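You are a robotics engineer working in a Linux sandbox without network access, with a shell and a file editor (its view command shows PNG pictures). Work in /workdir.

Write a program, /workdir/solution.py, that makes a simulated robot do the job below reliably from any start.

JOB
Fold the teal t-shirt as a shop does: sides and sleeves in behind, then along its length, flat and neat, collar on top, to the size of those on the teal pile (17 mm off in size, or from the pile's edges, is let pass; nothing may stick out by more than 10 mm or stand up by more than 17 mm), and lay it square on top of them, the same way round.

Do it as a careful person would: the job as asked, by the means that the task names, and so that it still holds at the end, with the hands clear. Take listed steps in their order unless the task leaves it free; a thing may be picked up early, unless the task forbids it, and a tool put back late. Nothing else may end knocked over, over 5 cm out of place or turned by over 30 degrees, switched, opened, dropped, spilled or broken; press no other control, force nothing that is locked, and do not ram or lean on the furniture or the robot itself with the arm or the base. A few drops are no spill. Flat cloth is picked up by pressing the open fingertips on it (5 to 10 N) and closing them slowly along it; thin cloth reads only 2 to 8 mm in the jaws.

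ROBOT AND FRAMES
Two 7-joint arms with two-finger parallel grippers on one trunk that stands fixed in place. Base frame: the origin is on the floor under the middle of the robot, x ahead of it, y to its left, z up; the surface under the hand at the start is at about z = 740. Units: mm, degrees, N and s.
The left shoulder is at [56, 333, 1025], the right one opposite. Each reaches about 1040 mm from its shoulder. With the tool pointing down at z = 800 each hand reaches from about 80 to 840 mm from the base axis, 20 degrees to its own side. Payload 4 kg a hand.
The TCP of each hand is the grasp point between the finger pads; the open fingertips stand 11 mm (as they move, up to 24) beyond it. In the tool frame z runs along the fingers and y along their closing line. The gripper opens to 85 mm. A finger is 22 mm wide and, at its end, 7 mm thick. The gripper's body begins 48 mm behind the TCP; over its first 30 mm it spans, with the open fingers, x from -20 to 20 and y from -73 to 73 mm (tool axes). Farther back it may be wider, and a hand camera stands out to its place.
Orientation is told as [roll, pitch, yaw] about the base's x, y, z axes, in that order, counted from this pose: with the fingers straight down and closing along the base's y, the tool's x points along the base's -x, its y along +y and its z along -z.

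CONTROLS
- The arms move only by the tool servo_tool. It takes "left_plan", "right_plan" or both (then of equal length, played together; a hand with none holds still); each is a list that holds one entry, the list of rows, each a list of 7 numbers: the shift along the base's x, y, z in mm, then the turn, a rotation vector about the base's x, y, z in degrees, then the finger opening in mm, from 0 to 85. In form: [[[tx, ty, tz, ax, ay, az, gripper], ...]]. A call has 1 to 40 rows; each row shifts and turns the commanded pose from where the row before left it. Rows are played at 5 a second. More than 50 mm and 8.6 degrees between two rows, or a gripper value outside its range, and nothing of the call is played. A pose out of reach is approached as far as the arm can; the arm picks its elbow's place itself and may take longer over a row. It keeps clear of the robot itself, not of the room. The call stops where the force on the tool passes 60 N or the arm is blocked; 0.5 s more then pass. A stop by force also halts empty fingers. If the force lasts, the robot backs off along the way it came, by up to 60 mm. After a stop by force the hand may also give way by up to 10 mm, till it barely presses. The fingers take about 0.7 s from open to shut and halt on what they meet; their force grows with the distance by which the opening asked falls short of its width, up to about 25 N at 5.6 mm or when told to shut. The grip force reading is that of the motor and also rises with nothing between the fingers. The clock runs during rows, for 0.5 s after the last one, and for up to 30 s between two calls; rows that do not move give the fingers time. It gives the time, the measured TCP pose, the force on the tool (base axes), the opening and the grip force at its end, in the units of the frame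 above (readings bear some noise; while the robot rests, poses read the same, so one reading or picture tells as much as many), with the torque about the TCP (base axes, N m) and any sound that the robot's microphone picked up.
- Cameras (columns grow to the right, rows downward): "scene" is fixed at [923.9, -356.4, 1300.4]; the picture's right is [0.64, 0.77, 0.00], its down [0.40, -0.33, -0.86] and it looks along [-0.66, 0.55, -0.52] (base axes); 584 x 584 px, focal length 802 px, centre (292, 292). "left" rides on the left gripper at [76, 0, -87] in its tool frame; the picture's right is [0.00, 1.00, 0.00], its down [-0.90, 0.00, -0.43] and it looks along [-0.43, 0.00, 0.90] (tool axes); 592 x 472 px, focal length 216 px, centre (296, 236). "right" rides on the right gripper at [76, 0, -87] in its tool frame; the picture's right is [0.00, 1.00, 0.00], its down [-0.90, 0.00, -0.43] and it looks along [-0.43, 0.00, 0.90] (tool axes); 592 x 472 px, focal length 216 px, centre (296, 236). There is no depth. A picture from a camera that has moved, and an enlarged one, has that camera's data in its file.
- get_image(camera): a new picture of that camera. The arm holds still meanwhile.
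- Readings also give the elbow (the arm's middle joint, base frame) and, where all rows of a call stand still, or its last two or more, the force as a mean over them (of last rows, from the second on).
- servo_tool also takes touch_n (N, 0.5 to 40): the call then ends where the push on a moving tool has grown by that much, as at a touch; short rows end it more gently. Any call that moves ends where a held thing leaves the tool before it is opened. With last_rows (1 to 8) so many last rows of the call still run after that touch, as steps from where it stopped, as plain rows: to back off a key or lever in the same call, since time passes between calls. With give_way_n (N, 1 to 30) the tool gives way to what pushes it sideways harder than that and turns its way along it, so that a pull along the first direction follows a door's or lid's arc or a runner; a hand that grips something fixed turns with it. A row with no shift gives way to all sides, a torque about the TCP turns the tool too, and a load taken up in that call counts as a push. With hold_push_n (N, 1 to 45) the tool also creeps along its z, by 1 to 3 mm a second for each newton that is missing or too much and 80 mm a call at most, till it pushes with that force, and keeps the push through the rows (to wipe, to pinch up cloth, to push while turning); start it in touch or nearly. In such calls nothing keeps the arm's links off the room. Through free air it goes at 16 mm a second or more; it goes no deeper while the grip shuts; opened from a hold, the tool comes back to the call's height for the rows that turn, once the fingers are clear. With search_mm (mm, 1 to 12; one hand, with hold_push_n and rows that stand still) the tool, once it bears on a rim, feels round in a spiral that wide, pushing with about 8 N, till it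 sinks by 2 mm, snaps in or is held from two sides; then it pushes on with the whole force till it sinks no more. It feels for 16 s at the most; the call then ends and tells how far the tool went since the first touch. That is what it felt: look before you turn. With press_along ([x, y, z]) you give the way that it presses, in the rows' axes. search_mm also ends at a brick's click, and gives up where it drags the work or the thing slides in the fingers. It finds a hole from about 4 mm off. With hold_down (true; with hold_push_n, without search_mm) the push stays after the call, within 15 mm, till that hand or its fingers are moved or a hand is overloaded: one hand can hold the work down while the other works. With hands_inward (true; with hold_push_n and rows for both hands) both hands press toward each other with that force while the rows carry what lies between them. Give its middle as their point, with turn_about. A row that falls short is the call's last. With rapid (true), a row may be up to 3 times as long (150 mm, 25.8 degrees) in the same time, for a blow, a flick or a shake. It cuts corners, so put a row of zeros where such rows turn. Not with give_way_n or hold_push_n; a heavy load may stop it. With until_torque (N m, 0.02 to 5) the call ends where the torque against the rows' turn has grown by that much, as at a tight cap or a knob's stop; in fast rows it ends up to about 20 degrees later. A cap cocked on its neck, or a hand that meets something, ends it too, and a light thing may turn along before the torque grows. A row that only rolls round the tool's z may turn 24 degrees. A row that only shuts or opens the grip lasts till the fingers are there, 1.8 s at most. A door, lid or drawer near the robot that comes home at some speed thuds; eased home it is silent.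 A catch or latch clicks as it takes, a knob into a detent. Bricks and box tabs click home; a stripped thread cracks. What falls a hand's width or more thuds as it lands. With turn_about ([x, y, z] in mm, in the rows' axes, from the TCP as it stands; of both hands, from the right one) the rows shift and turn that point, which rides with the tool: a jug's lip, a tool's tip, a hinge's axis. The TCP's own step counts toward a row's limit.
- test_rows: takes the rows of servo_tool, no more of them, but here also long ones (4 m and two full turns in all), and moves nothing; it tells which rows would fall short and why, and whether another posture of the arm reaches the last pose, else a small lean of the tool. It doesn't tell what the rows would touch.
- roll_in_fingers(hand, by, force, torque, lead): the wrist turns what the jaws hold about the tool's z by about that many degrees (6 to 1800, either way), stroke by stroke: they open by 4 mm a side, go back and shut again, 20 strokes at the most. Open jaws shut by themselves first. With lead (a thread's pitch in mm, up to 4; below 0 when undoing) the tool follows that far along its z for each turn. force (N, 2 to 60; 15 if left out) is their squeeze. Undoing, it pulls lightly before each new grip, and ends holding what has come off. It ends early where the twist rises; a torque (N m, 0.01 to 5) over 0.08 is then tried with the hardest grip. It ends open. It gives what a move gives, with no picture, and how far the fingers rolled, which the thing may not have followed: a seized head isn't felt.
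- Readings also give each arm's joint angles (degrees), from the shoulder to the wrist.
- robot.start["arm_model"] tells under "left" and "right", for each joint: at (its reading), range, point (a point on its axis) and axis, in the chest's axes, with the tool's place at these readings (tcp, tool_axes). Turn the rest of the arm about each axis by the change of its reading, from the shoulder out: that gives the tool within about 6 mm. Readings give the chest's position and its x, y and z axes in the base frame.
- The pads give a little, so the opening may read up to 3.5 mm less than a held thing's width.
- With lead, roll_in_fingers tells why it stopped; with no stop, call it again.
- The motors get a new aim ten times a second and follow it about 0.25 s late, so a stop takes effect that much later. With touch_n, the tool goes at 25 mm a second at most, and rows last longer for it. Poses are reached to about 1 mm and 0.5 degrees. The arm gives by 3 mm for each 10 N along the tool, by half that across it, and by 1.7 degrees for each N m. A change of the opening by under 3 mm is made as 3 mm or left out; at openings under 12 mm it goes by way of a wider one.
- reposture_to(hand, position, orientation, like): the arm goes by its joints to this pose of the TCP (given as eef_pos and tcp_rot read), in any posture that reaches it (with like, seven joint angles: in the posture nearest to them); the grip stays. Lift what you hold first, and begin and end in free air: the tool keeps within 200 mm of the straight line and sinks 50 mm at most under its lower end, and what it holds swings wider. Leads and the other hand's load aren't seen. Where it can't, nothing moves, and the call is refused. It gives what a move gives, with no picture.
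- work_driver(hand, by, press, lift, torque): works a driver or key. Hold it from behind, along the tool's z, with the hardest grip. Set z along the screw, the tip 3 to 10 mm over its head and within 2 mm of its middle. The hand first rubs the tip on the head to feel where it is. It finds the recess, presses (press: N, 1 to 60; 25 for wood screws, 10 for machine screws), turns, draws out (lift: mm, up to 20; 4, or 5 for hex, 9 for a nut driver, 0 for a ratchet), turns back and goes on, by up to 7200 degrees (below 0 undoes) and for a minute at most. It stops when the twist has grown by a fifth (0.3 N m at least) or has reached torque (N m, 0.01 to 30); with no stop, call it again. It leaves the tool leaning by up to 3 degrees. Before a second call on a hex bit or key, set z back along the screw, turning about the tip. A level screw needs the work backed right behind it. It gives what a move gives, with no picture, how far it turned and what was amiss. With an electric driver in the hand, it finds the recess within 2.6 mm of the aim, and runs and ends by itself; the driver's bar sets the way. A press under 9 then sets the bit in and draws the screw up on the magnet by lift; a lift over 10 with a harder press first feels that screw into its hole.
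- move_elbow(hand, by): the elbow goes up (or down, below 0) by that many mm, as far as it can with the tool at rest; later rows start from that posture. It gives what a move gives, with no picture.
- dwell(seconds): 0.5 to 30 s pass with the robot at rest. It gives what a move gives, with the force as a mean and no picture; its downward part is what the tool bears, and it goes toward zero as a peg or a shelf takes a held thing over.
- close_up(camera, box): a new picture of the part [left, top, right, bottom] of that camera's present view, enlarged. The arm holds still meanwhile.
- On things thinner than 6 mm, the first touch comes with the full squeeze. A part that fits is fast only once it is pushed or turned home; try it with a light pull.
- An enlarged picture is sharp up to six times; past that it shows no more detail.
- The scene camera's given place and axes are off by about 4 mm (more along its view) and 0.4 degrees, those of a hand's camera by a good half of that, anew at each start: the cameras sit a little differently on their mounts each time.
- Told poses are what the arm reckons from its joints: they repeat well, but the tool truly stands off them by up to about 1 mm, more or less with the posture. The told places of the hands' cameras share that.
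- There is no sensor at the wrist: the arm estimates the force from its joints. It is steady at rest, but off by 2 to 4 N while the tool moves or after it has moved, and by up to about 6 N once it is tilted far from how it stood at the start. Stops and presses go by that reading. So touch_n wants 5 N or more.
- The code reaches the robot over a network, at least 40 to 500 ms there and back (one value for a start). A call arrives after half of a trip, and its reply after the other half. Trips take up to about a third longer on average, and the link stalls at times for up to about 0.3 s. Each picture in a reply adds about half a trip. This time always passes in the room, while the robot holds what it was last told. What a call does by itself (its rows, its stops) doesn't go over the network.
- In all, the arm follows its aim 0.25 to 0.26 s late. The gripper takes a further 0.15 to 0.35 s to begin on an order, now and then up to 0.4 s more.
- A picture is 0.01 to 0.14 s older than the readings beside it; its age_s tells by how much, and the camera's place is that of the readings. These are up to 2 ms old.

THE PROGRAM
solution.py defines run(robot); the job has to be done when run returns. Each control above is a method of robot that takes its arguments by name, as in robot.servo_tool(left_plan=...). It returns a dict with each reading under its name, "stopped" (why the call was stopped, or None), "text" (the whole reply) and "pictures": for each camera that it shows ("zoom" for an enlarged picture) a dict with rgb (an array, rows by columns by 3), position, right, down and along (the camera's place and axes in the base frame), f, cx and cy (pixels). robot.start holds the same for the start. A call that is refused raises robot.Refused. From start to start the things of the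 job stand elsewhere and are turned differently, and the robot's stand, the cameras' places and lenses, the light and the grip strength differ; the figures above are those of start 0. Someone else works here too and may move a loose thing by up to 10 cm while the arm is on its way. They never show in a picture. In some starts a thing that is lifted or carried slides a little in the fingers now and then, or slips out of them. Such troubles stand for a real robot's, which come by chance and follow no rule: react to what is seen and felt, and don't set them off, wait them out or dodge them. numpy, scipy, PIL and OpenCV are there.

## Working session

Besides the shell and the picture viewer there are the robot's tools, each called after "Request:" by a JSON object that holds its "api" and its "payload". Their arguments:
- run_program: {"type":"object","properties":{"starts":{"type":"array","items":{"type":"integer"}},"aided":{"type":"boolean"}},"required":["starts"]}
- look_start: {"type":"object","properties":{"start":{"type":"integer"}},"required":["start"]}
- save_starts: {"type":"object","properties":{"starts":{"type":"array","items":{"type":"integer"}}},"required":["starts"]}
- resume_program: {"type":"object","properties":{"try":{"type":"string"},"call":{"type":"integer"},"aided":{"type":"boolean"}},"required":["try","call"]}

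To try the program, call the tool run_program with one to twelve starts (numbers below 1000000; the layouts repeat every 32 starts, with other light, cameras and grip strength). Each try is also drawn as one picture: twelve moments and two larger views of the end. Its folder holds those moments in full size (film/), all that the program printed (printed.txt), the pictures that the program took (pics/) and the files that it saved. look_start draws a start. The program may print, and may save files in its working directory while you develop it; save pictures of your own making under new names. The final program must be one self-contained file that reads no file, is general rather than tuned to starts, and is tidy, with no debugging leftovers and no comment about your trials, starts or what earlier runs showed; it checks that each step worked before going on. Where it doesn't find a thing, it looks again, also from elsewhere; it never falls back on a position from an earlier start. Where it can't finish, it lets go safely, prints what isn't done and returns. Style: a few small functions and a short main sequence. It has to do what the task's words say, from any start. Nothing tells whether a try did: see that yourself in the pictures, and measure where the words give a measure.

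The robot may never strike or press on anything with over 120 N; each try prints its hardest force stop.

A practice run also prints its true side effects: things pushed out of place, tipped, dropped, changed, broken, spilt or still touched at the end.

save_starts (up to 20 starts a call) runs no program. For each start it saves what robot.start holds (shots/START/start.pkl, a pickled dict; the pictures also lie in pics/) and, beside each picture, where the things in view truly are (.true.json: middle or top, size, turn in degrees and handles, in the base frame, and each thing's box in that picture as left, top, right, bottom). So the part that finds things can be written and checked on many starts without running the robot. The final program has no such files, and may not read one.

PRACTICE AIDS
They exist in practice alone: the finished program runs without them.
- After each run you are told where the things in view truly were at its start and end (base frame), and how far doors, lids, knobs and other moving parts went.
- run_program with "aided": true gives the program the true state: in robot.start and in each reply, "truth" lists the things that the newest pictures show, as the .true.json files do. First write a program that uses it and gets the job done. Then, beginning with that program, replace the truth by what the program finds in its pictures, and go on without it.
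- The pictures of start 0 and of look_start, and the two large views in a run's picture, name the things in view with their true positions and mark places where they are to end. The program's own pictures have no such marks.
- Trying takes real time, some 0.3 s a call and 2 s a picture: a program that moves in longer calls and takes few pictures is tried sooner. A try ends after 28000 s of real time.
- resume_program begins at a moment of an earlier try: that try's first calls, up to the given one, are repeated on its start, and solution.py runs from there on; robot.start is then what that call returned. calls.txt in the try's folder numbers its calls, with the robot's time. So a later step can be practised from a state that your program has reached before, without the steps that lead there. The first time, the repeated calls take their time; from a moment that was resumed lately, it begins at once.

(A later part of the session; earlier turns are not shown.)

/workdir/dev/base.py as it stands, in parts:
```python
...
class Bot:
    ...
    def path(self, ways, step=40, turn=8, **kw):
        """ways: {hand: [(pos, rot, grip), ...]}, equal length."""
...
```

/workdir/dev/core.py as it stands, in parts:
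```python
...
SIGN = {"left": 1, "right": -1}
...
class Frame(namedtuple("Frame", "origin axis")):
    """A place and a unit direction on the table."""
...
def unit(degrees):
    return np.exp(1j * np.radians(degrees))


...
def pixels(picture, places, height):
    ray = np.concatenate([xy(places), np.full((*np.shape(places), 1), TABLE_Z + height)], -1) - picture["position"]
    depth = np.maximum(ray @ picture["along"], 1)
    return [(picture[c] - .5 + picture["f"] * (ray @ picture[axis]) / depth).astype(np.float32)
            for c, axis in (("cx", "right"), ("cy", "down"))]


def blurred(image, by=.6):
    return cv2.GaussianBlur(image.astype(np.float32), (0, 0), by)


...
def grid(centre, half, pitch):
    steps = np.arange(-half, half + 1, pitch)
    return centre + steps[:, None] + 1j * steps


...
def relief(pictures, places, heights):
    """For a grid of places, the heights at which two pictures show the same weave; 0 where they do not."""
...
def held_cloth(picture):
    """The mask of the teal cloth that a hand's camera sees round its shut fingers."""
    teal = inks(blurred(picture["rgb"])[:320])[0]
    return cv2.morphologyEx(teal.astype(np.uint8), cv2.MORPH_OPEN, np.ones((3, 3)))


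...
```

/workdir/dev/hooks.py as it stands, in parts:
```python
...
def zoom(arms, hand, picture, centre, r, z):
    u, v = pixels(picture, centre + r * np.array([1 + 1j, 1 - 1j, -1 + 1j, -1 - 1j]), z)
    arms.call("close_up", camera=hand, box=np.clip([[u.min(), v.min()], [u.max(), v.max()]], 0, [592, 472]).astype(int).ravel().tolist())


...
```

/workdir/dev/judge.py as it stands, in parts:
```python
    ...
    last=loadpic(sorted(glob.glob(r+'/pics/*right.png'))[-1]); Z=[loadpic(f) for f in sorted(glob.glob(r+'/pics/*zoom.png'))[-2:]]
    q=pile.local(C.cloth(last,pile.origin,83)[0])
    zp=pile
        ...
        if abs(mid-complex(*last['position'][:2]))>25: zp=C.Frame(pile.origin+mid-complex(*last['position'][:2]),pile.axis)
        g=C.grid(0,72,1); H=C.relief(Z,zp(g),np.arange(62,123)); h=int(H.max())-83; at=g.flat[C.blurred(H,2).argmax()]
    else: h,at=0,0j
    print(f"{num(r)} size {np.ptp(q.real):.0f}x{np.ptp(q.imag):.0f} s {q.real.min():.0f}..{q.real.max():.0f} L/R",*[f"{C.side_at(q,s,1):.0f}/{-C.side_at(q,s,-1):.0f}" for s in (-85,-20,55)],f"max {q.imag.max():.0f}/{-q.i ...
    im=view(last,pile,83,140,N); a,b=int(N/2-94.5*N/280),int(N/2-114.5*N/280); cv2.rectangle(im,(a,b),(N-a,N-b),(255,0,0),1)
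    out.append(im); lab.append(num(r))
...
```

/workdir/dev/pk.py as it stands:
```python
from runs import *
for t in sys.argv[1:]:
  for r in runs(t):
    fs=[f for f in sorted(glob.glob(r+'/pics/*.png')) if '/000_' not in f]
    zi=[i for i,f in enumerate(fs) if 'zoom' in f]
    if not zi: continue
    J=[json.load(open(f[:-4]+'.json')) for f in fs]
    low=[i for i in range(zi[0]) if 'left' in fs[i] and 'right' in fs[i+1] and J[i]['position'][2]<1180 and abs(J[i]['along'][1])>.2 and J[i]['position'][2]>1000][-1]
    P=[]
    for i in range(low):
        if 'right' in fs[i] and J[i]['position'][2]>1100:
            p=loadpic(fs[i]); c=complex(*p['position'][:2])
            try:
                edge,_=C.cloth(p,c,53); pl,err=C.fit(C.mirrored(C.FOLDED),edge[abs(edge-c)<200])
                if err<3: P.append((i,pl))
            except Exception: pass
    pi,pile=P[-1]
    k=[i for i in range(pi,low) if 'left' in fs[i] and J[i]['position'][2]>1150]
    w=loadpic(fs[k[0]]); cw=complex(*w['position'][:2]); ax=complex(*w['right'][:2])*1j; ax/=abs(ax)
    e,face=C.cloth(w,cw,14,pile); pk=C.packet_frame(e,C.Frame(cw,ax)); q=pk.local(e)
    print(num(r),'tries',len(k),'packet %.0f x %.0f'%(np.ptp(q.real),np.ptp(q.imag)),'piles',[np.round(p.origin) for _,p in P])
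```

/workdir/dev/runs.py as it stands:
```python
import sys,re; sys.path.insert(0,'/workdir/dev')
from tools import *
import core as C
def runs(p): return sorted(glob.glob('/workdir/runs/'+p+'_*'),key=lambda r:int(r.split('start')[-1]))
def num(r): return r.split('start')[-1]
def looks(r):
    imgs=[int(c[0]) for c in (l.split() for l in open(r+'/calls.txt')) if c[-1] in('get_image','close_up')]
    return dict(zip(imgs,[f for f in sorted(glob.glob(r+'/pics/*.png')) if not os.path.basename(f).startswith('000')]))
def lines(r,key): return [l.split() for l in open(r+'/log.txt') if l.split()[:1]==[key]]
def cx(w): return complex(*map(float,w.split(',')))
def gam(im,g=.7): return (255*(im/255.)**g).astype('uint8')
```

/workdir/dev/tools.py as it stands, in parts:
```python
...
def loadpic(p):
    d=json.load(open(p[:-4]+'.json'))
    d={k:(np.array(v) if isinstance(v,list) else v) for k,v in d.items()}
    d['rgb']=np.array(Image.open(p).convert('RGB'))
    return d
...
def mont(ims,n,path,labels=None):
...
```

Request:
{"api": "run_program", "payload": {"starts": [124,125,126,127,128,129,130,131,132,133,134,135], "aided": false}}

```text
start 124: the program ran to its end; ended at 271 s after 95 calls; force stops 0; side effects: none; picture: runs/040_start124/film.png
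truly, at the start (base frame, mm): teal t-shirt middle [559.0, 70.0, 764.0], its own corners (two of the hem, then the upper outer ends) [[546.0, 97.0, 741.0], [539.0, 73.0, 741.0], [592.0, 26.0, 741.0], [477.0, 69.0, 747.0]], the middle of its top edge [618.0, 82.0, 750.0], 23% lying open; folded teal t-shirt middle [609.0, -181.0, 792.0], turned -123.0 degrees; folded teal t-shirt middle [614.0, -176.0, 771.0], turned -122.0 degrees; folded teal t-shirt middle [606.0, -179.0, 750.0], turned -125.0 degrees
truly, at the end (base frame, mm): teal t-shirt middle [752.0, 187.0, 762.0], its own corners (two of the hem, then the upper outer ends) [[819.0, 219.0, 758.0], [824.0, 138.0, 747.0], [782.0, 227.0, 779.0], [725.0, 210.0, 765.0]], the middle of its top edge [857.0, 180.0, 742.0], 21% lying open; folded teal t-shirt middle [609.0, -181.0, 792.0], turned -123.0 degrees; folded teal t-shirt middle [614.0, -176.0, 771.0], turned -122.0 degrees; folded teal t-shirt middle [606.0, -179.0, 750.0], turned -125.0 degrees
Not done: the grips are too close together

start 125: the program ran to its end; ended at 286 s after 127 calls; force stops 0; side effects: none; picture: runs/040_start125/film.png
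truly, at the start (base frame, mm): teal t-shirt middle [633.0, 77.0, 764.0], its own corners (two of the hem, then the upper outer ends) [[635.0, 107.0, 741.0], [617.0, 90.0, 741.0], [642.0, 23.0, 741.0], [560.0, 115.0, 747.0]], the middle of its top edge [691.0, 60.0, 750.0], 23% lying open; folded teal t-shirt middle [650.0, -250.0, 792.0], turned -101.0 degrees; folded teal t-shirt middle [655.0, -254.0, 771.0], turned -100.0 degrees; folded teal t-shirt middle [648.0, -257.0, 750.0], turned -103.0 degrees
truly, at the end (base frame, mm): teal t-shirt middle [646.0, -248.0, 814.0], its own corners (two of the hem, then the upper outer ends) [[730.0, -241.0, 812.0], [721.0, -301.0, 810.0], [683.0, -206.0, 827.0], [640.0, -233.0, 818.0]], the middle of its top edge [757.0, -274.0, 804.0], 27% lying open; folded teal t-shirt middle [651.0, -251.0, 792.0], turned -101.0 degrees; folded teal t-shirt middle [656.0, -254.0, 771.0], turned -100.0 degrees; folded teal t-shirt middle [648.0, -258.0, 750.0], turned -102.0 degrees

start 126: the program ran to its end; ended at 282 s after 131 calls; force stops 0; side effects: none; picture: runs/040_start126/film.png
truly, at the start (base frame, mm): teal t-shirt middle [588.0, 146.0, 764.0], its own corners (two of the hem, then the upper outer ends) [[587.0, 177.0, 741.0], [571.0, 158.0, 741.0], [600.0, 93.0, 741.0], [513.0, 179.0, 747.0]], the middle of its top edge [647.0, 133.0, 750.0], 23% lying open; folded teal t-shirt middle [644.0, -268.0, 792.0], turned -93.0 degrees; folded teal t-shirt middle [650.0, -265.0, 771.0], turned -92.0 degrees; folded teal t-shirt middle [644.0, -273.0, 750.0], turned -94.0 degrees
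truly, at the end (base frame, mm): teal t-shirt middle [632.0, -270.0, 814.0], its own corners (two of the hem, then the upper outer ends) [[687.0, -235.0, 817.0], [710.0, -310.0, 810.0], [637.0, -245.0, 825.0], [607.0, -235.0, 820.0]], the middle of its top edge [756.0, -267.0, 805.0], 30% lying open; folded teal t-shirt middle [645.0, -268.0, 792.0], turned -93.0 degrees; folded teal t-shirt middle [650.0, -265.0, 771.0], turned -92.0 degrees; folded teal t-shirt middle [644.0, -273.0, 750.0], turned -94.0 degrees
Not done: the shirt is not square on the pile: its edges are [ 6.  0.  1. 13.] mm off

start 127: the program ran to its end; ended at 320 s after 127 calls; force stops 0; side effects: none; picture: runs/040_start127/film.png
truly, at the start (base frame, mm): teal t-shirt middle [581.0, 58.0, 764.0], its own corners (two of the hem, then the upper outer ends) [[585.0, 88.0, 741.0], [566.0, 72.0, 741.0], [585.0, 3.0, 741.0], [512.0, 102.0, 747.0]], the middle of its top edge [638.0, 35.0, 750.0], 23% lying open; folded teal t-shirt middle [642.0, -273.0, 792.0], turned -117.0 degrees; folded teal t-shirt middle [647.0, -267.0, 771.0], turned -116.0 degrees; folded teal t-shirt middle [639.0, -270.0, 750.0], turned -119.0 degrees
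truly, at the end (base frame, mm): teal t-shirt middle [641.0, -273.0, 814.0], its own corners (two of the hem, then the upper outer ends) [[713.0, -292.0, 813.0], [699.0, -326.0, 811.0], [686.0, -243.0, 826.0], [629.0, -262.0, 813.0]], the middle of its top edge [738.0, -332.0, 804.0], 28% lying open; folded teal t-shirt middle [643.0, -273.0, 792.0], turned -117.0 degrees; folded teal t-shirt middle [647.0, -267.0, 771.0], turned -116.0 degrees; folded teal t-shirt middle [639.0, -270.0, 750.0], turned -119.0 degrees

start 128: the program ran to its end; ended at 280 s after 125 calls; force stops 0; side effects: none; picture: runs/040_start128/film.png
truly, at the start (base frame, mm): teal t-shirt middle [637.0, 127.0, 764.0], its own corners (two of the hem, then the upper outer ends) [[630.0, 157.0, 741.0], [618.0, 135.0, 741.0], [659.0, 77.0, 741.0], [557.0, 145.0, 747.0]], the middle of its top edge [698.0, 126.0, 750.0], 23% lying open; folded teal t-shirt middle [614.0, -264.0, 792.0], turned -116.0 degrees; folded teal t-shirt middle [619.0, -258.0, 771.0], turned -115.0 degrees; folded teal t-shirt middle [611.0, -261.0, 750.0], turned -118.0 degrees
truly, at the end (base frame, mm): teal t-shirt middle [600.0, -264.0, 814.0], its own corners (two of the hem, then the upper outer ends) [[692.0, -286.0, 809.0], [656.0, -346.0, 810.0], [574.0, -270.0, 808.0], [626.0, -163.0, 804.0]], the middle of its top edge [710.0, -320.0, 804.0], 30% lying open; folded teal t-shirt middle [615.0, -264.0, 792.0], turned -116.0 degrees; folded teal t-shirt middle [619.0, -258.0, 771.0], turned -115.0 degrees; folded teal t-shirt middle [611.0, -261.0, 750.0], turned -118.0 degrees
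Not done: the shirt is not square on the pile: its edges are [ 1.  0.  5. 12.] mm off

start 129: the program ran to its end; ended at 326 s after 153 calls; force stops 0; side effects: none; picture: runs/040_start129/film.png
truly, at the start (base frame, mm): teal t-shirt middle [527.0, 79.0, 764.0], its own corners (two of the hem, then the upper outer ends) [[521.0, 109.0, 741.0], [508.0, 88.0, 741.0], [546.0, 28.0, 741.0], [447.0, 100.0, 747.0]], the middle of its top edge [587.0, 75.0, 750.0], 24% lying open; folded teal t-shirt middle [504.0, -266.0, 792.0], turned -105.0 degrees; folded teal t-shirt middle [510.0, -267.0, 771.0], turned -103.0 degrees; folded teal t-shirt middle [503.0, -270.0, 750.0], turned -106.0 degrees
truly, at the end (base frame, mm): teal t-shirt middle [497.0, -267.0, 814.0], its own corners (two of the hem, then the upper outer ends) [[586.0, -258.0, 812.0], [564.0, -320.0, 810.0], [525.0, -240.0, 821.0], [474.0, -263.0, 811.0]], the middle of its top edge [614.0, -284.0, 804.0], 29% lying open; folded teal t-shirt middle [505.0, -266.0, 792.0], turned -105.0 degrees; folded teal t-shirt middle [510.0, -267.0, 771.0], turned -103.0 degrees; folded teal t-shirt middle [503.0, -270.0, 750.0], turned -106.0 degrees

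start 130: the program ran to its end; ended at 341 s after 138 calls; force stops 0; side effects: none; picture: runs/040_start130/film.png
truly, at the start (base frame, mm): teal t-shirt middle [536.0, 100.0, 764.0], its own corners (two of the hem, then the upper outer ends) [[535.0, 131.0, 741.0], [519.0, 111.0, 741.0], [550.0, 48.0, 741.0], [460.0, 131.0, 747.0]], the middle of its top edge [596.0, 89.0, 750.0], 23% lying open; folded teal t-shirt middle [489.0, -298.0, 792.0], turned -80.0 degrees; folded teal t-shirt middle [495.0, -287.0, 771.0], turned -79.0 degrees; folded teal t-shirt middle [491.0, -294.0, 750.0], turned -81.0 degrees
truly, at the end (base frame, mm): teal t-shirt middle [484.0, -306.0, 813.0], its own corners (two of the hem, then the upper outer ends) [[560.0, -250.0, 809.0], [563.0, -332.0, 811.0], [511.0, -270.0, 815.0], [455.0, -284.0, 814.0]], the middle of its top edge [601.0, -287.0, 804.0], 29% lying open; folded teal t-shirt middle [493.0, -283.0, 792.0], turned -80.0 degrees; folded teal t-shirt middle [498.0, -272.0, 771.0], turned -79.0 degrees; folded teal t-shirt middle [494.0, -280.0, 750.0], turned -81.0 degrees
Not done: the shirt is not square on the pile: its edges are [ 4. -4.  2. 11.] mm off

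start 131: the program ran to its end; ended at 27 s after 7 calls; force stops 0; side effects: none; picture: runs/040_start131/film.png
truly, at the start (base frame, mm): teal t-shirt middle [541.0, -419.0, 764.0], its own corners (two of the hem, then the upper outer ends) [[564.0, -399.0, 741.0], [539.0, -399.0, 741.0], [509.0, -463.0, 741.0], [517.0, -341.0, 747.0]], the middle of its top edge [570.0, -473.0, 750.0], 23% lying open; folded teal t-shirt middle [285.0, -692.0, 792.0], turned -166.0 degrees; folded teal t-shirt middle [292.0, -692.0, 771.0], turned -165.0 degrees; folded teal t-shirt middle [284.0, -688.0, 750.0], turned -168.0 degrees
truly, at the end (base frame, mm): teal t-shirt middle [541.0, -419.0, 764.0], its own corners (two of the hem, then the upper outer ends) [[564.0, -399.0, 741.0], [539.0, -399.0, 741.0], [509.0, -463.0, 741.0], [517.0, -341.0, 747.0]], the middle of its top edge [570.0, -473.0, 750.0], 23% lying open; folded teal t-shirt middle [285.0, -692.0, 792.0], turned -166.0 degrees; folded teal t-shirt middle [292.0, -692.0, 771.0], turned -165.0 degrees; folded teal t-shirt middle [284.0, -688.0, 750.0], turned -168.0 degrees
Not done: the table has no place that both hands reach

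start 132: the program ran to its end; ended at 291 s after 140 calls; force stops 0; side effects: none; picture: runs/040_start132/film.png
truly, at the start (base frame, mm): teal t-shirt middle [407.0, 77.0, 764.0], its own corners (two of the hem, then the upper outer ends) [[395.0, 106.0, 741.0], [386.0, 82.0, 741.0], [436.0, 32.0, 741.0], [324.0, 82.0, 747.0]], the middle of its top edge [467.0, 86.0, 750.0], 24% lying open; folded teal t-shirt middle [464.0, -221.0, 792.0], turned -67.0 degrees; folded teal t-shirt middle [467.0, -219.0, 771.0], turned -65.0 degrees; folded teal t-shirt middle [465.0, -225.0, 750.0], turned -68.0 degrees
truly, at the end (base frame, mm): teal t-shirt middle [461.0, -221.0, 814.0], its own corners (two of the hem, then the upper outer ends) [[525.0, -130.0, 808.0], [550.0, -239.0, 813.0], [470.0, -170.0, 823.0], [451.0, -199.0, 815.0]], the middle of its top edge [563.0, -175.0, 804.0], 28% lying open; folded teal t-shirt middle [465.0, -221.0, 792.0], turned -67.0 degrees; folded teal t-shirt middle [467.0, -219.0, 771.0], turned -65.0 degrees; folded teal t-shirt middle [465.0, -225.0, 750.0], turned -68.0 degrees

start 133: the program ran to its end; ended at 337 s after 135 calls; force stops 0; side effects: none; picture: runs/040_start133/film.png
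truly, at the start (base frame, mm): teal t-shirt middle [527.0, -171.0, 764.0], its own corners (two of the hem, then the upper outer ends) [[512.0, -144.0, 741.0], [506.0, -168.0, 741.0], [561.0, -213.0, 741.0], [444.0, -176.0, 747.0]], the middle of its top edge [585.0, -155.0, 750.0], 23% lying open; folded teal t-shirt middle [552.0, -578.0, 792.0], turned -70.0 degrees; folded teal t-shirt middle [555.0, -573.0, 771.0], turned -69.0 degrees; folded teal t-shirt middle [553.0, -579.0, 750.0], turned -71.0 degrees
truly, at the end (base frame, mm): teal t-shirt middle [540.0, -587.0, 814.0], its own corners (two of the hem, then the upper outer ends) [[618.0, -549.0, 816.0], [626.0, -587.0, 811.0], [556.0, -542.0, 826.0], [521.0, -601.0, 815.0]], the middle of its top edge [652.0, -553.0, 809.0], 28% lying open; folded teal t-shirt middle [550.0, -584.0, 792.0], turned -68.0 degrees; folded teal t-shirt middle [553.0, -584.0, 771.0], turned -67.0 degrees; folded teal t-shirt middle [550.0, -588.0, 750.0], turned -68.0 degrees

start 134: the program ran to its end; ended at 301 s after 132 calls; force stops 0; side effects: none; picture: runs/040_start134/film.png
truly, at the start (base frame, mm): teal t-shirt middle [541.0, -62.0, 764.0], its own corners (two of the hem, then the upper outer ends) [[544.0, -32.0, 741.0], [525.0, -49.0, 741.0], [546.0, -116.0, 741.0], [470.0, -20.0, 747.0]], the middle of its top edge [598.0, -83.0, 750.0], 23% lying open; folded teal t-shirt middle [678.0, -358.0, 792.0], turned -110.0 degrees; folded teal t-shirt middle [683.0, -356.0, 771.0], turned -109.0 degrees; folded teal t-shirt middle [676.0, -358.0, 750.0], turned -112.0 degrees
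truly, at the end (base frame, mm): teal t-shirt middle [670.0, -345.0, 813.0], its own corners (two of the hem, then the upper outer ends) [[747.0, -348.0, 812.0], [738.0, -398.0, 811.0], [682.0, -320.0, 815.0], [673.0, -336.0, 807.0]], the middle of its top edge [783.0, -379.0, 804.0], 30% lying open; folded teal t-shirt middle [681.0, -341.0, 792.0], turned -107.0 degrees; folded teal t-shirt middle [685.0, -343.0, 771.0], turned -106.0 degrees; folded teal t-shirt middle [678.0, -345.0, 750.0], turned -108.0 degrees

start 135: the program ran to its end; ended at 279 s after 131 calls; force stops 0; side effects: none; picture: runs/040_start135/film.png
truly, at the start (base frame, mm): teal t-shirt middle [618.0, 137.0, 764.0], its own corners (two of the hem, then the upper outer ends) [[610.0, 167.0, 741.0], [598.0, 145.0, 741.0], [641.0, 89.0, 741.0], [536.0, 152.0, 747.0]], the middle of its top edge [678.0, 138.0, 750.0], 23% lying open; folded teal t-shirt middle [566.0, -316.0, 792.0], turned -106.0 degrees; folded teal t-shirt middle [571.0, -317.0, 771.0], turned -105.0 degrees
truly, at the end (base frame, mm): teal t-shirt middle [559.0, -320.0, 815.0], its own corners (two of the hem, then the upper outer ends) [[631.0, -303.0, 811.0], [639.0, -386.0, 810.0], [598.0, -299.0, 822.0], [564.0, -279.0, 821.0]], the middle of its top edge [668.0, -350.0, 804.0], 27% lying open; folded teal t-shirt middle [566.0, -316.0, 792.0], turned -106.0 degrees; folded teal t-shirt middle [571.0, -317.0, 771.0], turned -105.0 degrees; folded teal t-shirt middle [564.0, -319.0, 750.0], turned -108.0 degrees
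```

```bash
cd /workdir/dev; sed -i 's/C.cloth(last,pile.origin,83)/C.cloth(last,pile.origin,78)/; s/h=int(H.max())-83/h=int(H.max()-np.median(H))/; s/view(last,pile,83/view(last,pile,78/' judge.py; python3 judge.py 040 "125:651,-251,-101 126:645,-268,-93 127:643,-273,-117 128:615,-264,-116 129:505,-266,-105 130:493,-283,-80 132:465,-221,-67 133:550,-584,-68 134:681,-341,-107 135:566,-316,-106"; python3 sw2.py 040; python3 pk.py 040
```

```text
125 size 222x185 s -108..114 L/R 86/86 92/89 91/89 max 94/90 up 12 at 11,46 zooms 2
126 size 237x204 s -116..121 L/R 84/107 94/105 90/95 max 96/107 up 11 at -5,23 zooms 2
127 size 221x190 s -105..116 L/R 88/91 92/94 89/92 max 94/96 up 12 at 15,30 zooms 2
128 size 232x206 s -116..116 L/R 77/104 97/105 88/98 max 99/107 up 9 at -11,71 zooms 2
129 size 226x197 s -113..113 L/R 74/106 85/103 88/98 max 90/107 up 12 at -4,18 zooms 6
130 size 227x204 s -115..112 L/R 74/110 80/114 84/114 max 85/119 up 20 at -65,72 zooms 4
132 size 218x191 s -103..115 L/R 90/89 92/91 96/90 max 98/93 up 13 at 2,31 zooms 4
133 size 227x194 s -114..113 L/R 94/85 91/92 85/98 max 94/99 up 10 at 34,35 zooms 2
134 size 227x196 s -110..116 L/R 77/108 86/104 85/103 max 87/108 up 9 at -72,72 zooms 2
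135 size 222x188 s -105..116 L/R 78/98 81/100 85/99 max 86/102 up 12 at 2,15 zooms 2
040 125 W103 corners 92 -71 sway +10.5 | 86/85 90/89 88/90 | mid +0.5 +0.3 -1.2 | max 92/91 s -105..112
040 126 W111 corners 79 -105 sway -13.0 | 84/102 93/103 87/95 | mid -9.3 -4.9 -4.1 | max 94/103 s -112..118
040 127 W109 corners 101 -74 sway +13.5 | 87/90 91/93 88/91 | mid -1.1 -0.6 -1.5 | max 93/95 s -102..115
040 128 W112 corners 126 -83 sway +21.5 | 79/100 98/103 88/97 | mid -10.5 -2.2 -4.6 | max 100/105 s -112..114
040 129 W109 corners 81 -99 sway -9.0 | 81/97 90/96 93/94 | mid -8.3 -2.8 -0.4 | max 95/100 s -107..112
040 130 W113 corners 98 -77 sway +10.5 | 90/93 96/99 99/101 | mid -1.6 -1.6 -1.1 | max 101/104 s -109..115
040 132 W111 corners 83 -91 sway -4.0 | 88/89 89/93 91/93 | mid -0.4 -2.2 -0.9 | max 93/94 s -103..110
040 133 W108 corners 95 -78 sway +8.5 | 93/83 90/93 86/99 | mid +5.4 -1.4 -6.4 | max 94/100 s -112..113
040 134 W129 corners 89 -95 sway -3.0 | 81/103 87/101 87/100 | mid -11.0 -6.7 -6.7 | max 89/103 s -108..113
040 135 W105 corners 73 -102 sway -14.5 | 80/95 86/97 89/96 | mid -7.1 -5.4 -3.3 | max 90/98 s -105..114
[ 0.16 -4.67] -4.3 5.3
[ 0.13 -3.03] -2.8 2.1
[-0. -3.] -3.0 2.2
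125 tries 1 packet 219 x 181 piles [np.complex128(650-250j), np.complex128(650-250j)]
126 tries 1 packet 224 x 189 piles [np.complex128(645-267j), np.complex128(644-267j)]
127 tries 1 packet 225 x 189 piles [np.complex128(641-272j), np.complex128(642-272j)]
128 tries 1 packet 225 x 207 piles [np.complex128(614-264j), np.complex128(614-264j)]
129 tries 1 packet 223 x 184 piles [np.complex128(500-271j), np.complex128(501-271j), np.complex128(501-271j)]
130 tries 1 packet 232 x 191 piles [np.complex128(491-297j), np.complex128(491-298j), np.complex128(491-298j)]
132 tries 1 packet 213 x 189 piles [np.complex128(464-218j), np.complex128(464-218j), np.complex128(465-219j)]
133 tries 1 packet 227 x 184 piles [np.complex128(551-577j), np.complex128(551-577j), np.complex128(532-543j)]
134 tries 1 packet 228 x 189 piles [np.complex128(678-361j), np.complex128(679-361j), np.complex128(680-344j)]
135 tries 1 packet 218 x 183 piles [np.complex128(567-318j), np.complex128(567-318j)]
```

View /tmp/o.jpg

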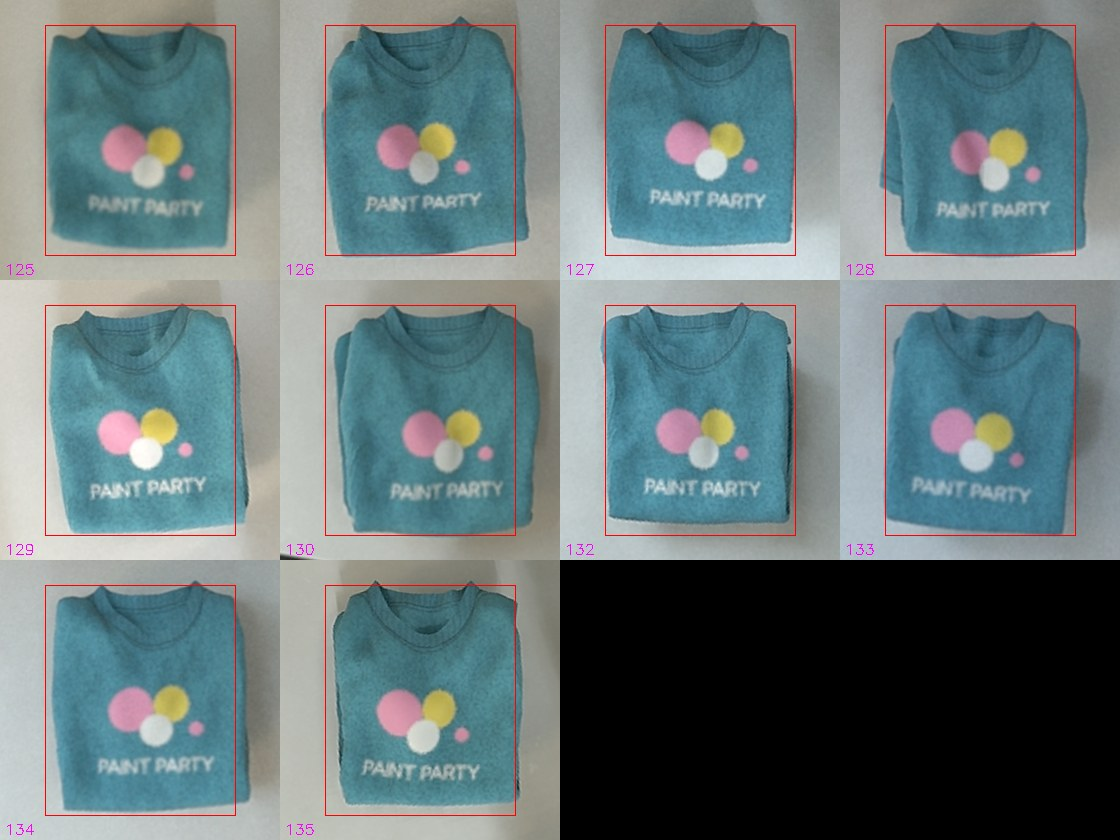

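```bash
cd /workdir/dev; cat > seq.py <<'E'
# seq.py run [first last]: the left camera's looks, cropped to the cloth
from runs import *
out=[];lab=[]
for spec in sys.argv[1:]:
    r,n=spec.split(':'); r='../runs/'+r
    fs=[f for f in sorted(glob.glob(r+'/pics/*left.png')) if '/000_' not in f]
    fs=[f for f in fs if json.load(open(f[:-4]+'.json'))['position'][2]>1150][-int(n):]
    for f in fs:
        p=loadpic(f); c=complex(*p['position'][:2]); ax=complex(*p['right'][:2])*1j; fr=C.Frame(c,ax/abs(ax))
        k=np.linspace(270,-270,600); im=cv2.remap(p['rgb'],*C.pixels(p,fr(k[:,None]+1j*k),10),cv2.INTER_CUBIC)
        out.append(cv2.resize(gam(im,.75),(300,300),interpolation=cv2.INTER_AREA)); lab.append(num(r)+' '+os.path.basename(f)[:3])
mont(out,5,'/tmp/o.jpg',lab)
E
python3 seq.py 040_start124:5 040_start128:5 040_start130:5; tail -12 ../runs/040_start124/calls.txt
```

```text
84 251.3 s servo_tool
85 255.1 s servo_tool
86 256.1 s servo_tool
87 257.6 s servo_tool
88 258.7 s move_elbow
89 259.7 s servo_tool
90 261.3 s servo_tool
91 261.5 s get_image
92 263.4 s servo_tool
93 266.6 s servo_tool
94 270.5 s servo_tool
95 270.7 s get_image
```

View /tmp/o.jpg

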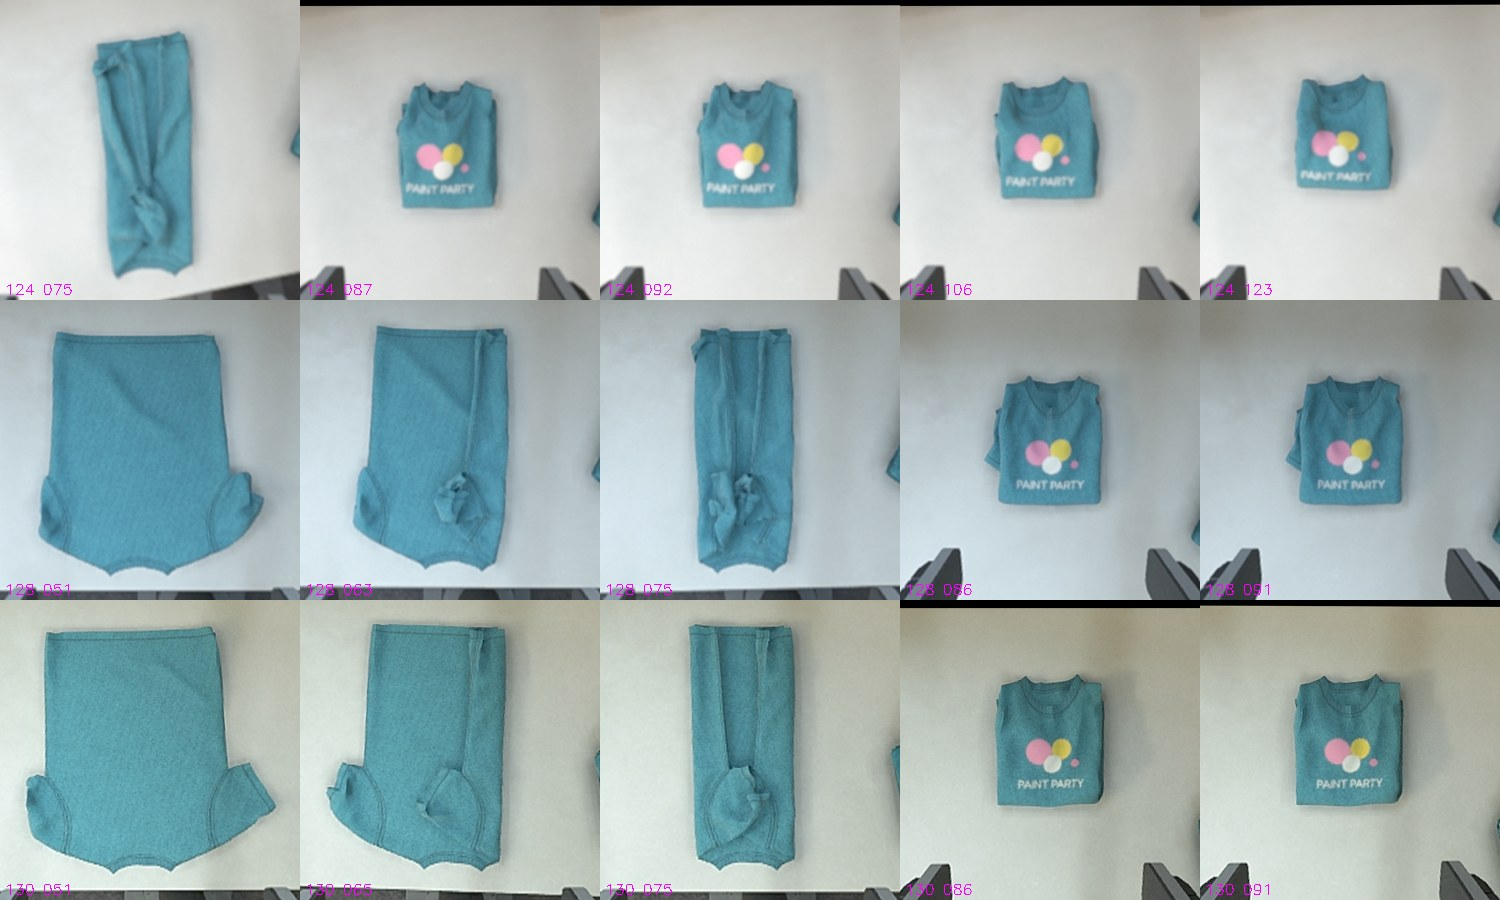

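```bash
cd /workdir/dev; python3 - <<'E'
from runs import *
out=[];lab=[]
r='../runs/040_start124'
for f in sorted(glob.glob(r+'/pics/*.png')):
    n=int(os.path.basename(f)[:3]); j=json.load(open(f[:-4]+'.json'))
    if n>92 and j['position'][2]<1100:
        p=loadpic(f); h='left' if 'left' in f else 'right'
        print(f[-14:],C.held_cloth(p)[280:, ::C.SIGN[h]][:, 230:276].sum())
        im=gam(p['rgb'],.6).copy(); x=(230,276) if h=='left' else (592-276,592-230); cv2.rectangle(im,(x[0],280),(x[1],320),(255,0,0),1)
        out.append(cv2.resize(im[100:400,146:446],(375,375))); lab.append('124 '+f[-13:-4])
r='../runs/040_start130'
for f in sorted(glob.glob(r+'/pics/*zoom.png')):
    p=loadpic(f); fr=C.Frame(489-298j,C.unit(10)); k=np.linspace(150,-150,750)
    im=cv2.resize(gam(cv2.remap(p['rgb'],*C.pixels(p,fr(k[:,None]+1j*k),78),cv2.INTER_CUBIC),.75),(375,375),interpolation=cv2.INTER_AREA)
    cv2.rectangle(im,(69,44),(306,331),(255,0,0),1); out.append(im); lab.append('130 '+f[-12:-4])
mont(out,4,'/tmp/o.jpg',lab)
E
sed -n 68,95p ../runs/040_start124/calls.txt | tr '\n' ';'; python3 rel.py 040 | cut -c1-70; 
```

```text
s/101_left.png 111
s/119_left.png 77
68 212.3 s get_image;69 217.4 s servo_tool;70 220.2 s servo_tool;71 222.3 s servo_tool;72 225.9 s servo_tool;73 226.8 s servo_tool;74 228.4 s servo_tool;75 230.0 s servo_tool;76 230.3 s get_image;77 231.9 s servo_tool;78 235.1 s servo_tool;79 239.0 s servo_tool;80 239.2 s get_image;81 244.3 s servo_tool;82 247.0 s servo_tool;83 249.2 s servo_tool;84 251.3 s servo_tool;85 255.1 s servo_tool;86 256.1 s servo_tool;87 257.6 s servo_tool;88 258.7 s move_elbow;89 259.7 s servo_tool;90 261.3 s servo_tool;91 261.5 s get_image;92 263.4 s servo_tool;93 266.6 s servo_tool;94 270.5 s servo_tool;95 270.7 s get_image;125 rounds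 1 inner 15 all 31 at -94,-47 median 3.0
126 rounds 1 inner 13 all 13 at -4,22 median 2.0
127 rounds 1 inner 8 all 8 at 16,28 median -4.0
128 rounds 1 inner 11 all 25 at -99,-56 median 4.0
129 rounds 3 inner 9 all 9 at -1,24 median -3.0
130 rounds 2 inner 10 all 25 at -94,53 median 0.0
132 rounds 2 inner 15 all 15 at 2,28 median 2.0
133 rounds 1 inner 10 all 34 at -98,-38 median 0.0
134 rounds 1 inner 7 all 26 at -99,25 median -1.0
135 rounds 1 inner 20 all 29 at -93,-37 median 8.0
```

```bash
cd /workdir/dev; python3 - <<'E'
from runs import *
out=[];lab=[]
r='../runs/040_start124'
for f in sorted(glob.glob(r+'/pics/*.png')):
    n=int(os.path.basename(f)[:3]); j=json.load(open(f[:-4]+'.json'))
    if n>92 and j['position'][2]<1100:
        p=loadpic(f); h='left' if 'left' in f else 'right'
        im=gam(p['rgb'],.6).copy(); x=(230,276) if h=='left' else (592-276,592-230); cv2.rectangle(im,(x[0],280),(x[1],320),(255,0,0),1)
        out.append(cv2.resize(im[100:400,146:446],(375,375))); lab.append('124 '+f[-13:-4])
for f in ('092','106'):
    p=loadpic(r+f'/pics/{f}_left.png'); out.append(cv2.resize(gam(p['rgb'],.75)[80:230,221:371],(375,375),interpolation=cv2.INTER_CUBIC)); lab.append(f)
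r='../runs/040_start130'
for f in sorted(glob.glob(r+'/pics/*zoom.png')):
    p=loadpic(f); fr=C.Frame(489-298j,C.unit(10)); k=np.linspace(150,-150,750)
    im=cv2.resize(gam(cv2.remap(p['rgb'],*C.pixels(p,fr(k[:,None]+1j*k),78),cv2.INTER_CUBIC),.75),(375,375),interpolation=cv2.INTER_AREA)
    cv2.rectangle(im,(69,44),(306,331),(255,0,0),1); out.append(im); lab.append('130 '+f[-12:-4])
mont(out,4,'/tmp/o.jpg',lab)
E
```

```text
(no output)
```

View /tmp/o.jpg

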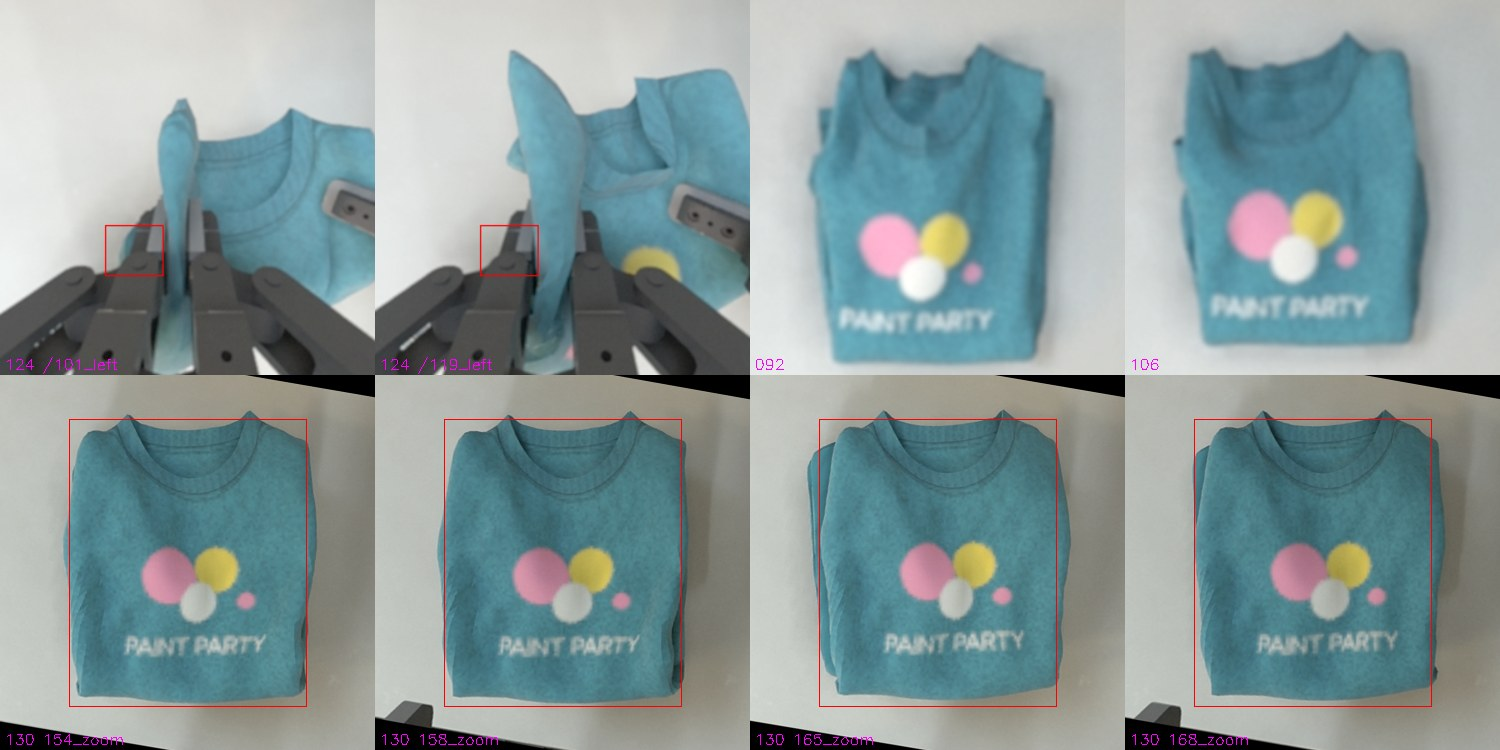

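```bash
cd /workdir/dev; cat > lc.py <<'E'
from runs import *
out=[];lab=[];tot=0
for t in sys.argv[1:]:
  for r in runs(t):
    for f in sorted(glob.glob(r+'/pics/*t.png')):
        if '/000_' in f: continue
        j=json.load(open(f[:-4]+'.json'))
        if j['position'][2]<1000 and abs(j['along'][1])>.15:
            p=loadpic(f); h='left' if 'left' in f else 'right'; tot+=1
            m=C.held_cloth(p); n=m[280:, ::C.SIGN[h]][:, 230:276].sum()
            if n>0:
                print(t,num(r),f[-13:-4].strip('s/'),n,end=' | ')
                im=gam(p['rgb'],.6).copy(); e=m-cv2.erode(m,np.ones((3,3),'uint8')); im[:320][e>0]=(255,255,0); im=np.ascontiguousarray(im[:, ::C.SIGN[h]]); cv2.rectangle(im,(230,280),(276,320),(255,0,0),1)
                out.append(np.ascontiguousarray(im[130:360,176:406])); lab.append(f'{t} {num(r)} {h[0]} {n}')
print(tot)
mont(out[-30:],6,'/tmp/o.jpg',lab[-30:])
E
python3 lc.py 027 028 029 030 031 032 033 034 035 036 040; python3 - <<'E'
from runs import *
for n,pl in (('130',C.Frame(491-298j,C.unit(10))),('129',C.Frame(501-271j,C.unit(-15))),('132',C.Frame(465-219j,C.unit(23)))):
    fs=sorted(glob.glob(f'../runs/040_start{n}/pics/*zoom.png'))
    for i in range(0,len(fs),2):
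        g=C.grid(0,72,1); H=C.relief([loadpic(f) for f in fs[i:i+2]],pl(g),np.arange(62,123)); print(n,H.max()-83.,np.median(H)-83,g.flat[C.blurred(H,2).argmax()])
E
```

```text
028 20 124_right 1356 | 028 20 129_right 259 | 028 20 134_right 1051 | 028 20 140_right 312 | 028 20 145_right 144 | 028 20 151_right 304 | 028 20 156_right 448 | 028 20 161_right 1206 | 028 20 166_right 1608 | 028 21 124_right 1041 | 028 21 130_right 302 | 028 21 134_right 1098 | 028 21 139_right 239 | 028 21 144_right 149 | 028 21 149_right 70 | 028 21 155_right 320 | 028 21 159_right 1106 | 028 21 163_right 1268 | 028 68 122_right 1788 | 028 68 126_right 1246 | 028 68 131_right 1451 | 028 68 135_right 330 | 028 68 140_right 350 | 028 68 144_right 191 | 028 68 148_right 723 | 028 68 153_right 1432 | 028 68 157_right 1453 | 028 76 129_right 1830 | 028 76 133_right 1319 | 028 76 138_right 1275 | 028 76 143_right 462 | 028 76 148_right 367 | 028 76 153_right 308 | 028 76 157_right 900 | 028 76 162_right 1362 | 028 76 167_right 1827 | 028 76 171_right 401 | 029 8 225_right 304 | 029 8 231_right 179 | 029 8 236_right 417 | 032 0 098_left 83 | 032 0 110_left 62 | 032 0 124_left 40 | 033 20 097_right 285 | 040 124 101_left 111 | 040 124 119_left 77 | 265
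130 13.0 -2.0 (-72-72j)
130 10.0 0.0 (-11+12j)
129 10.0 -4.0 (1+26j)
129 12.0 -4.0 (-4+25j)
129 8.0 -3.0 24j
132 14.0 0.0 (2+29j)
132 15.0 2.0 (1+29j)
```

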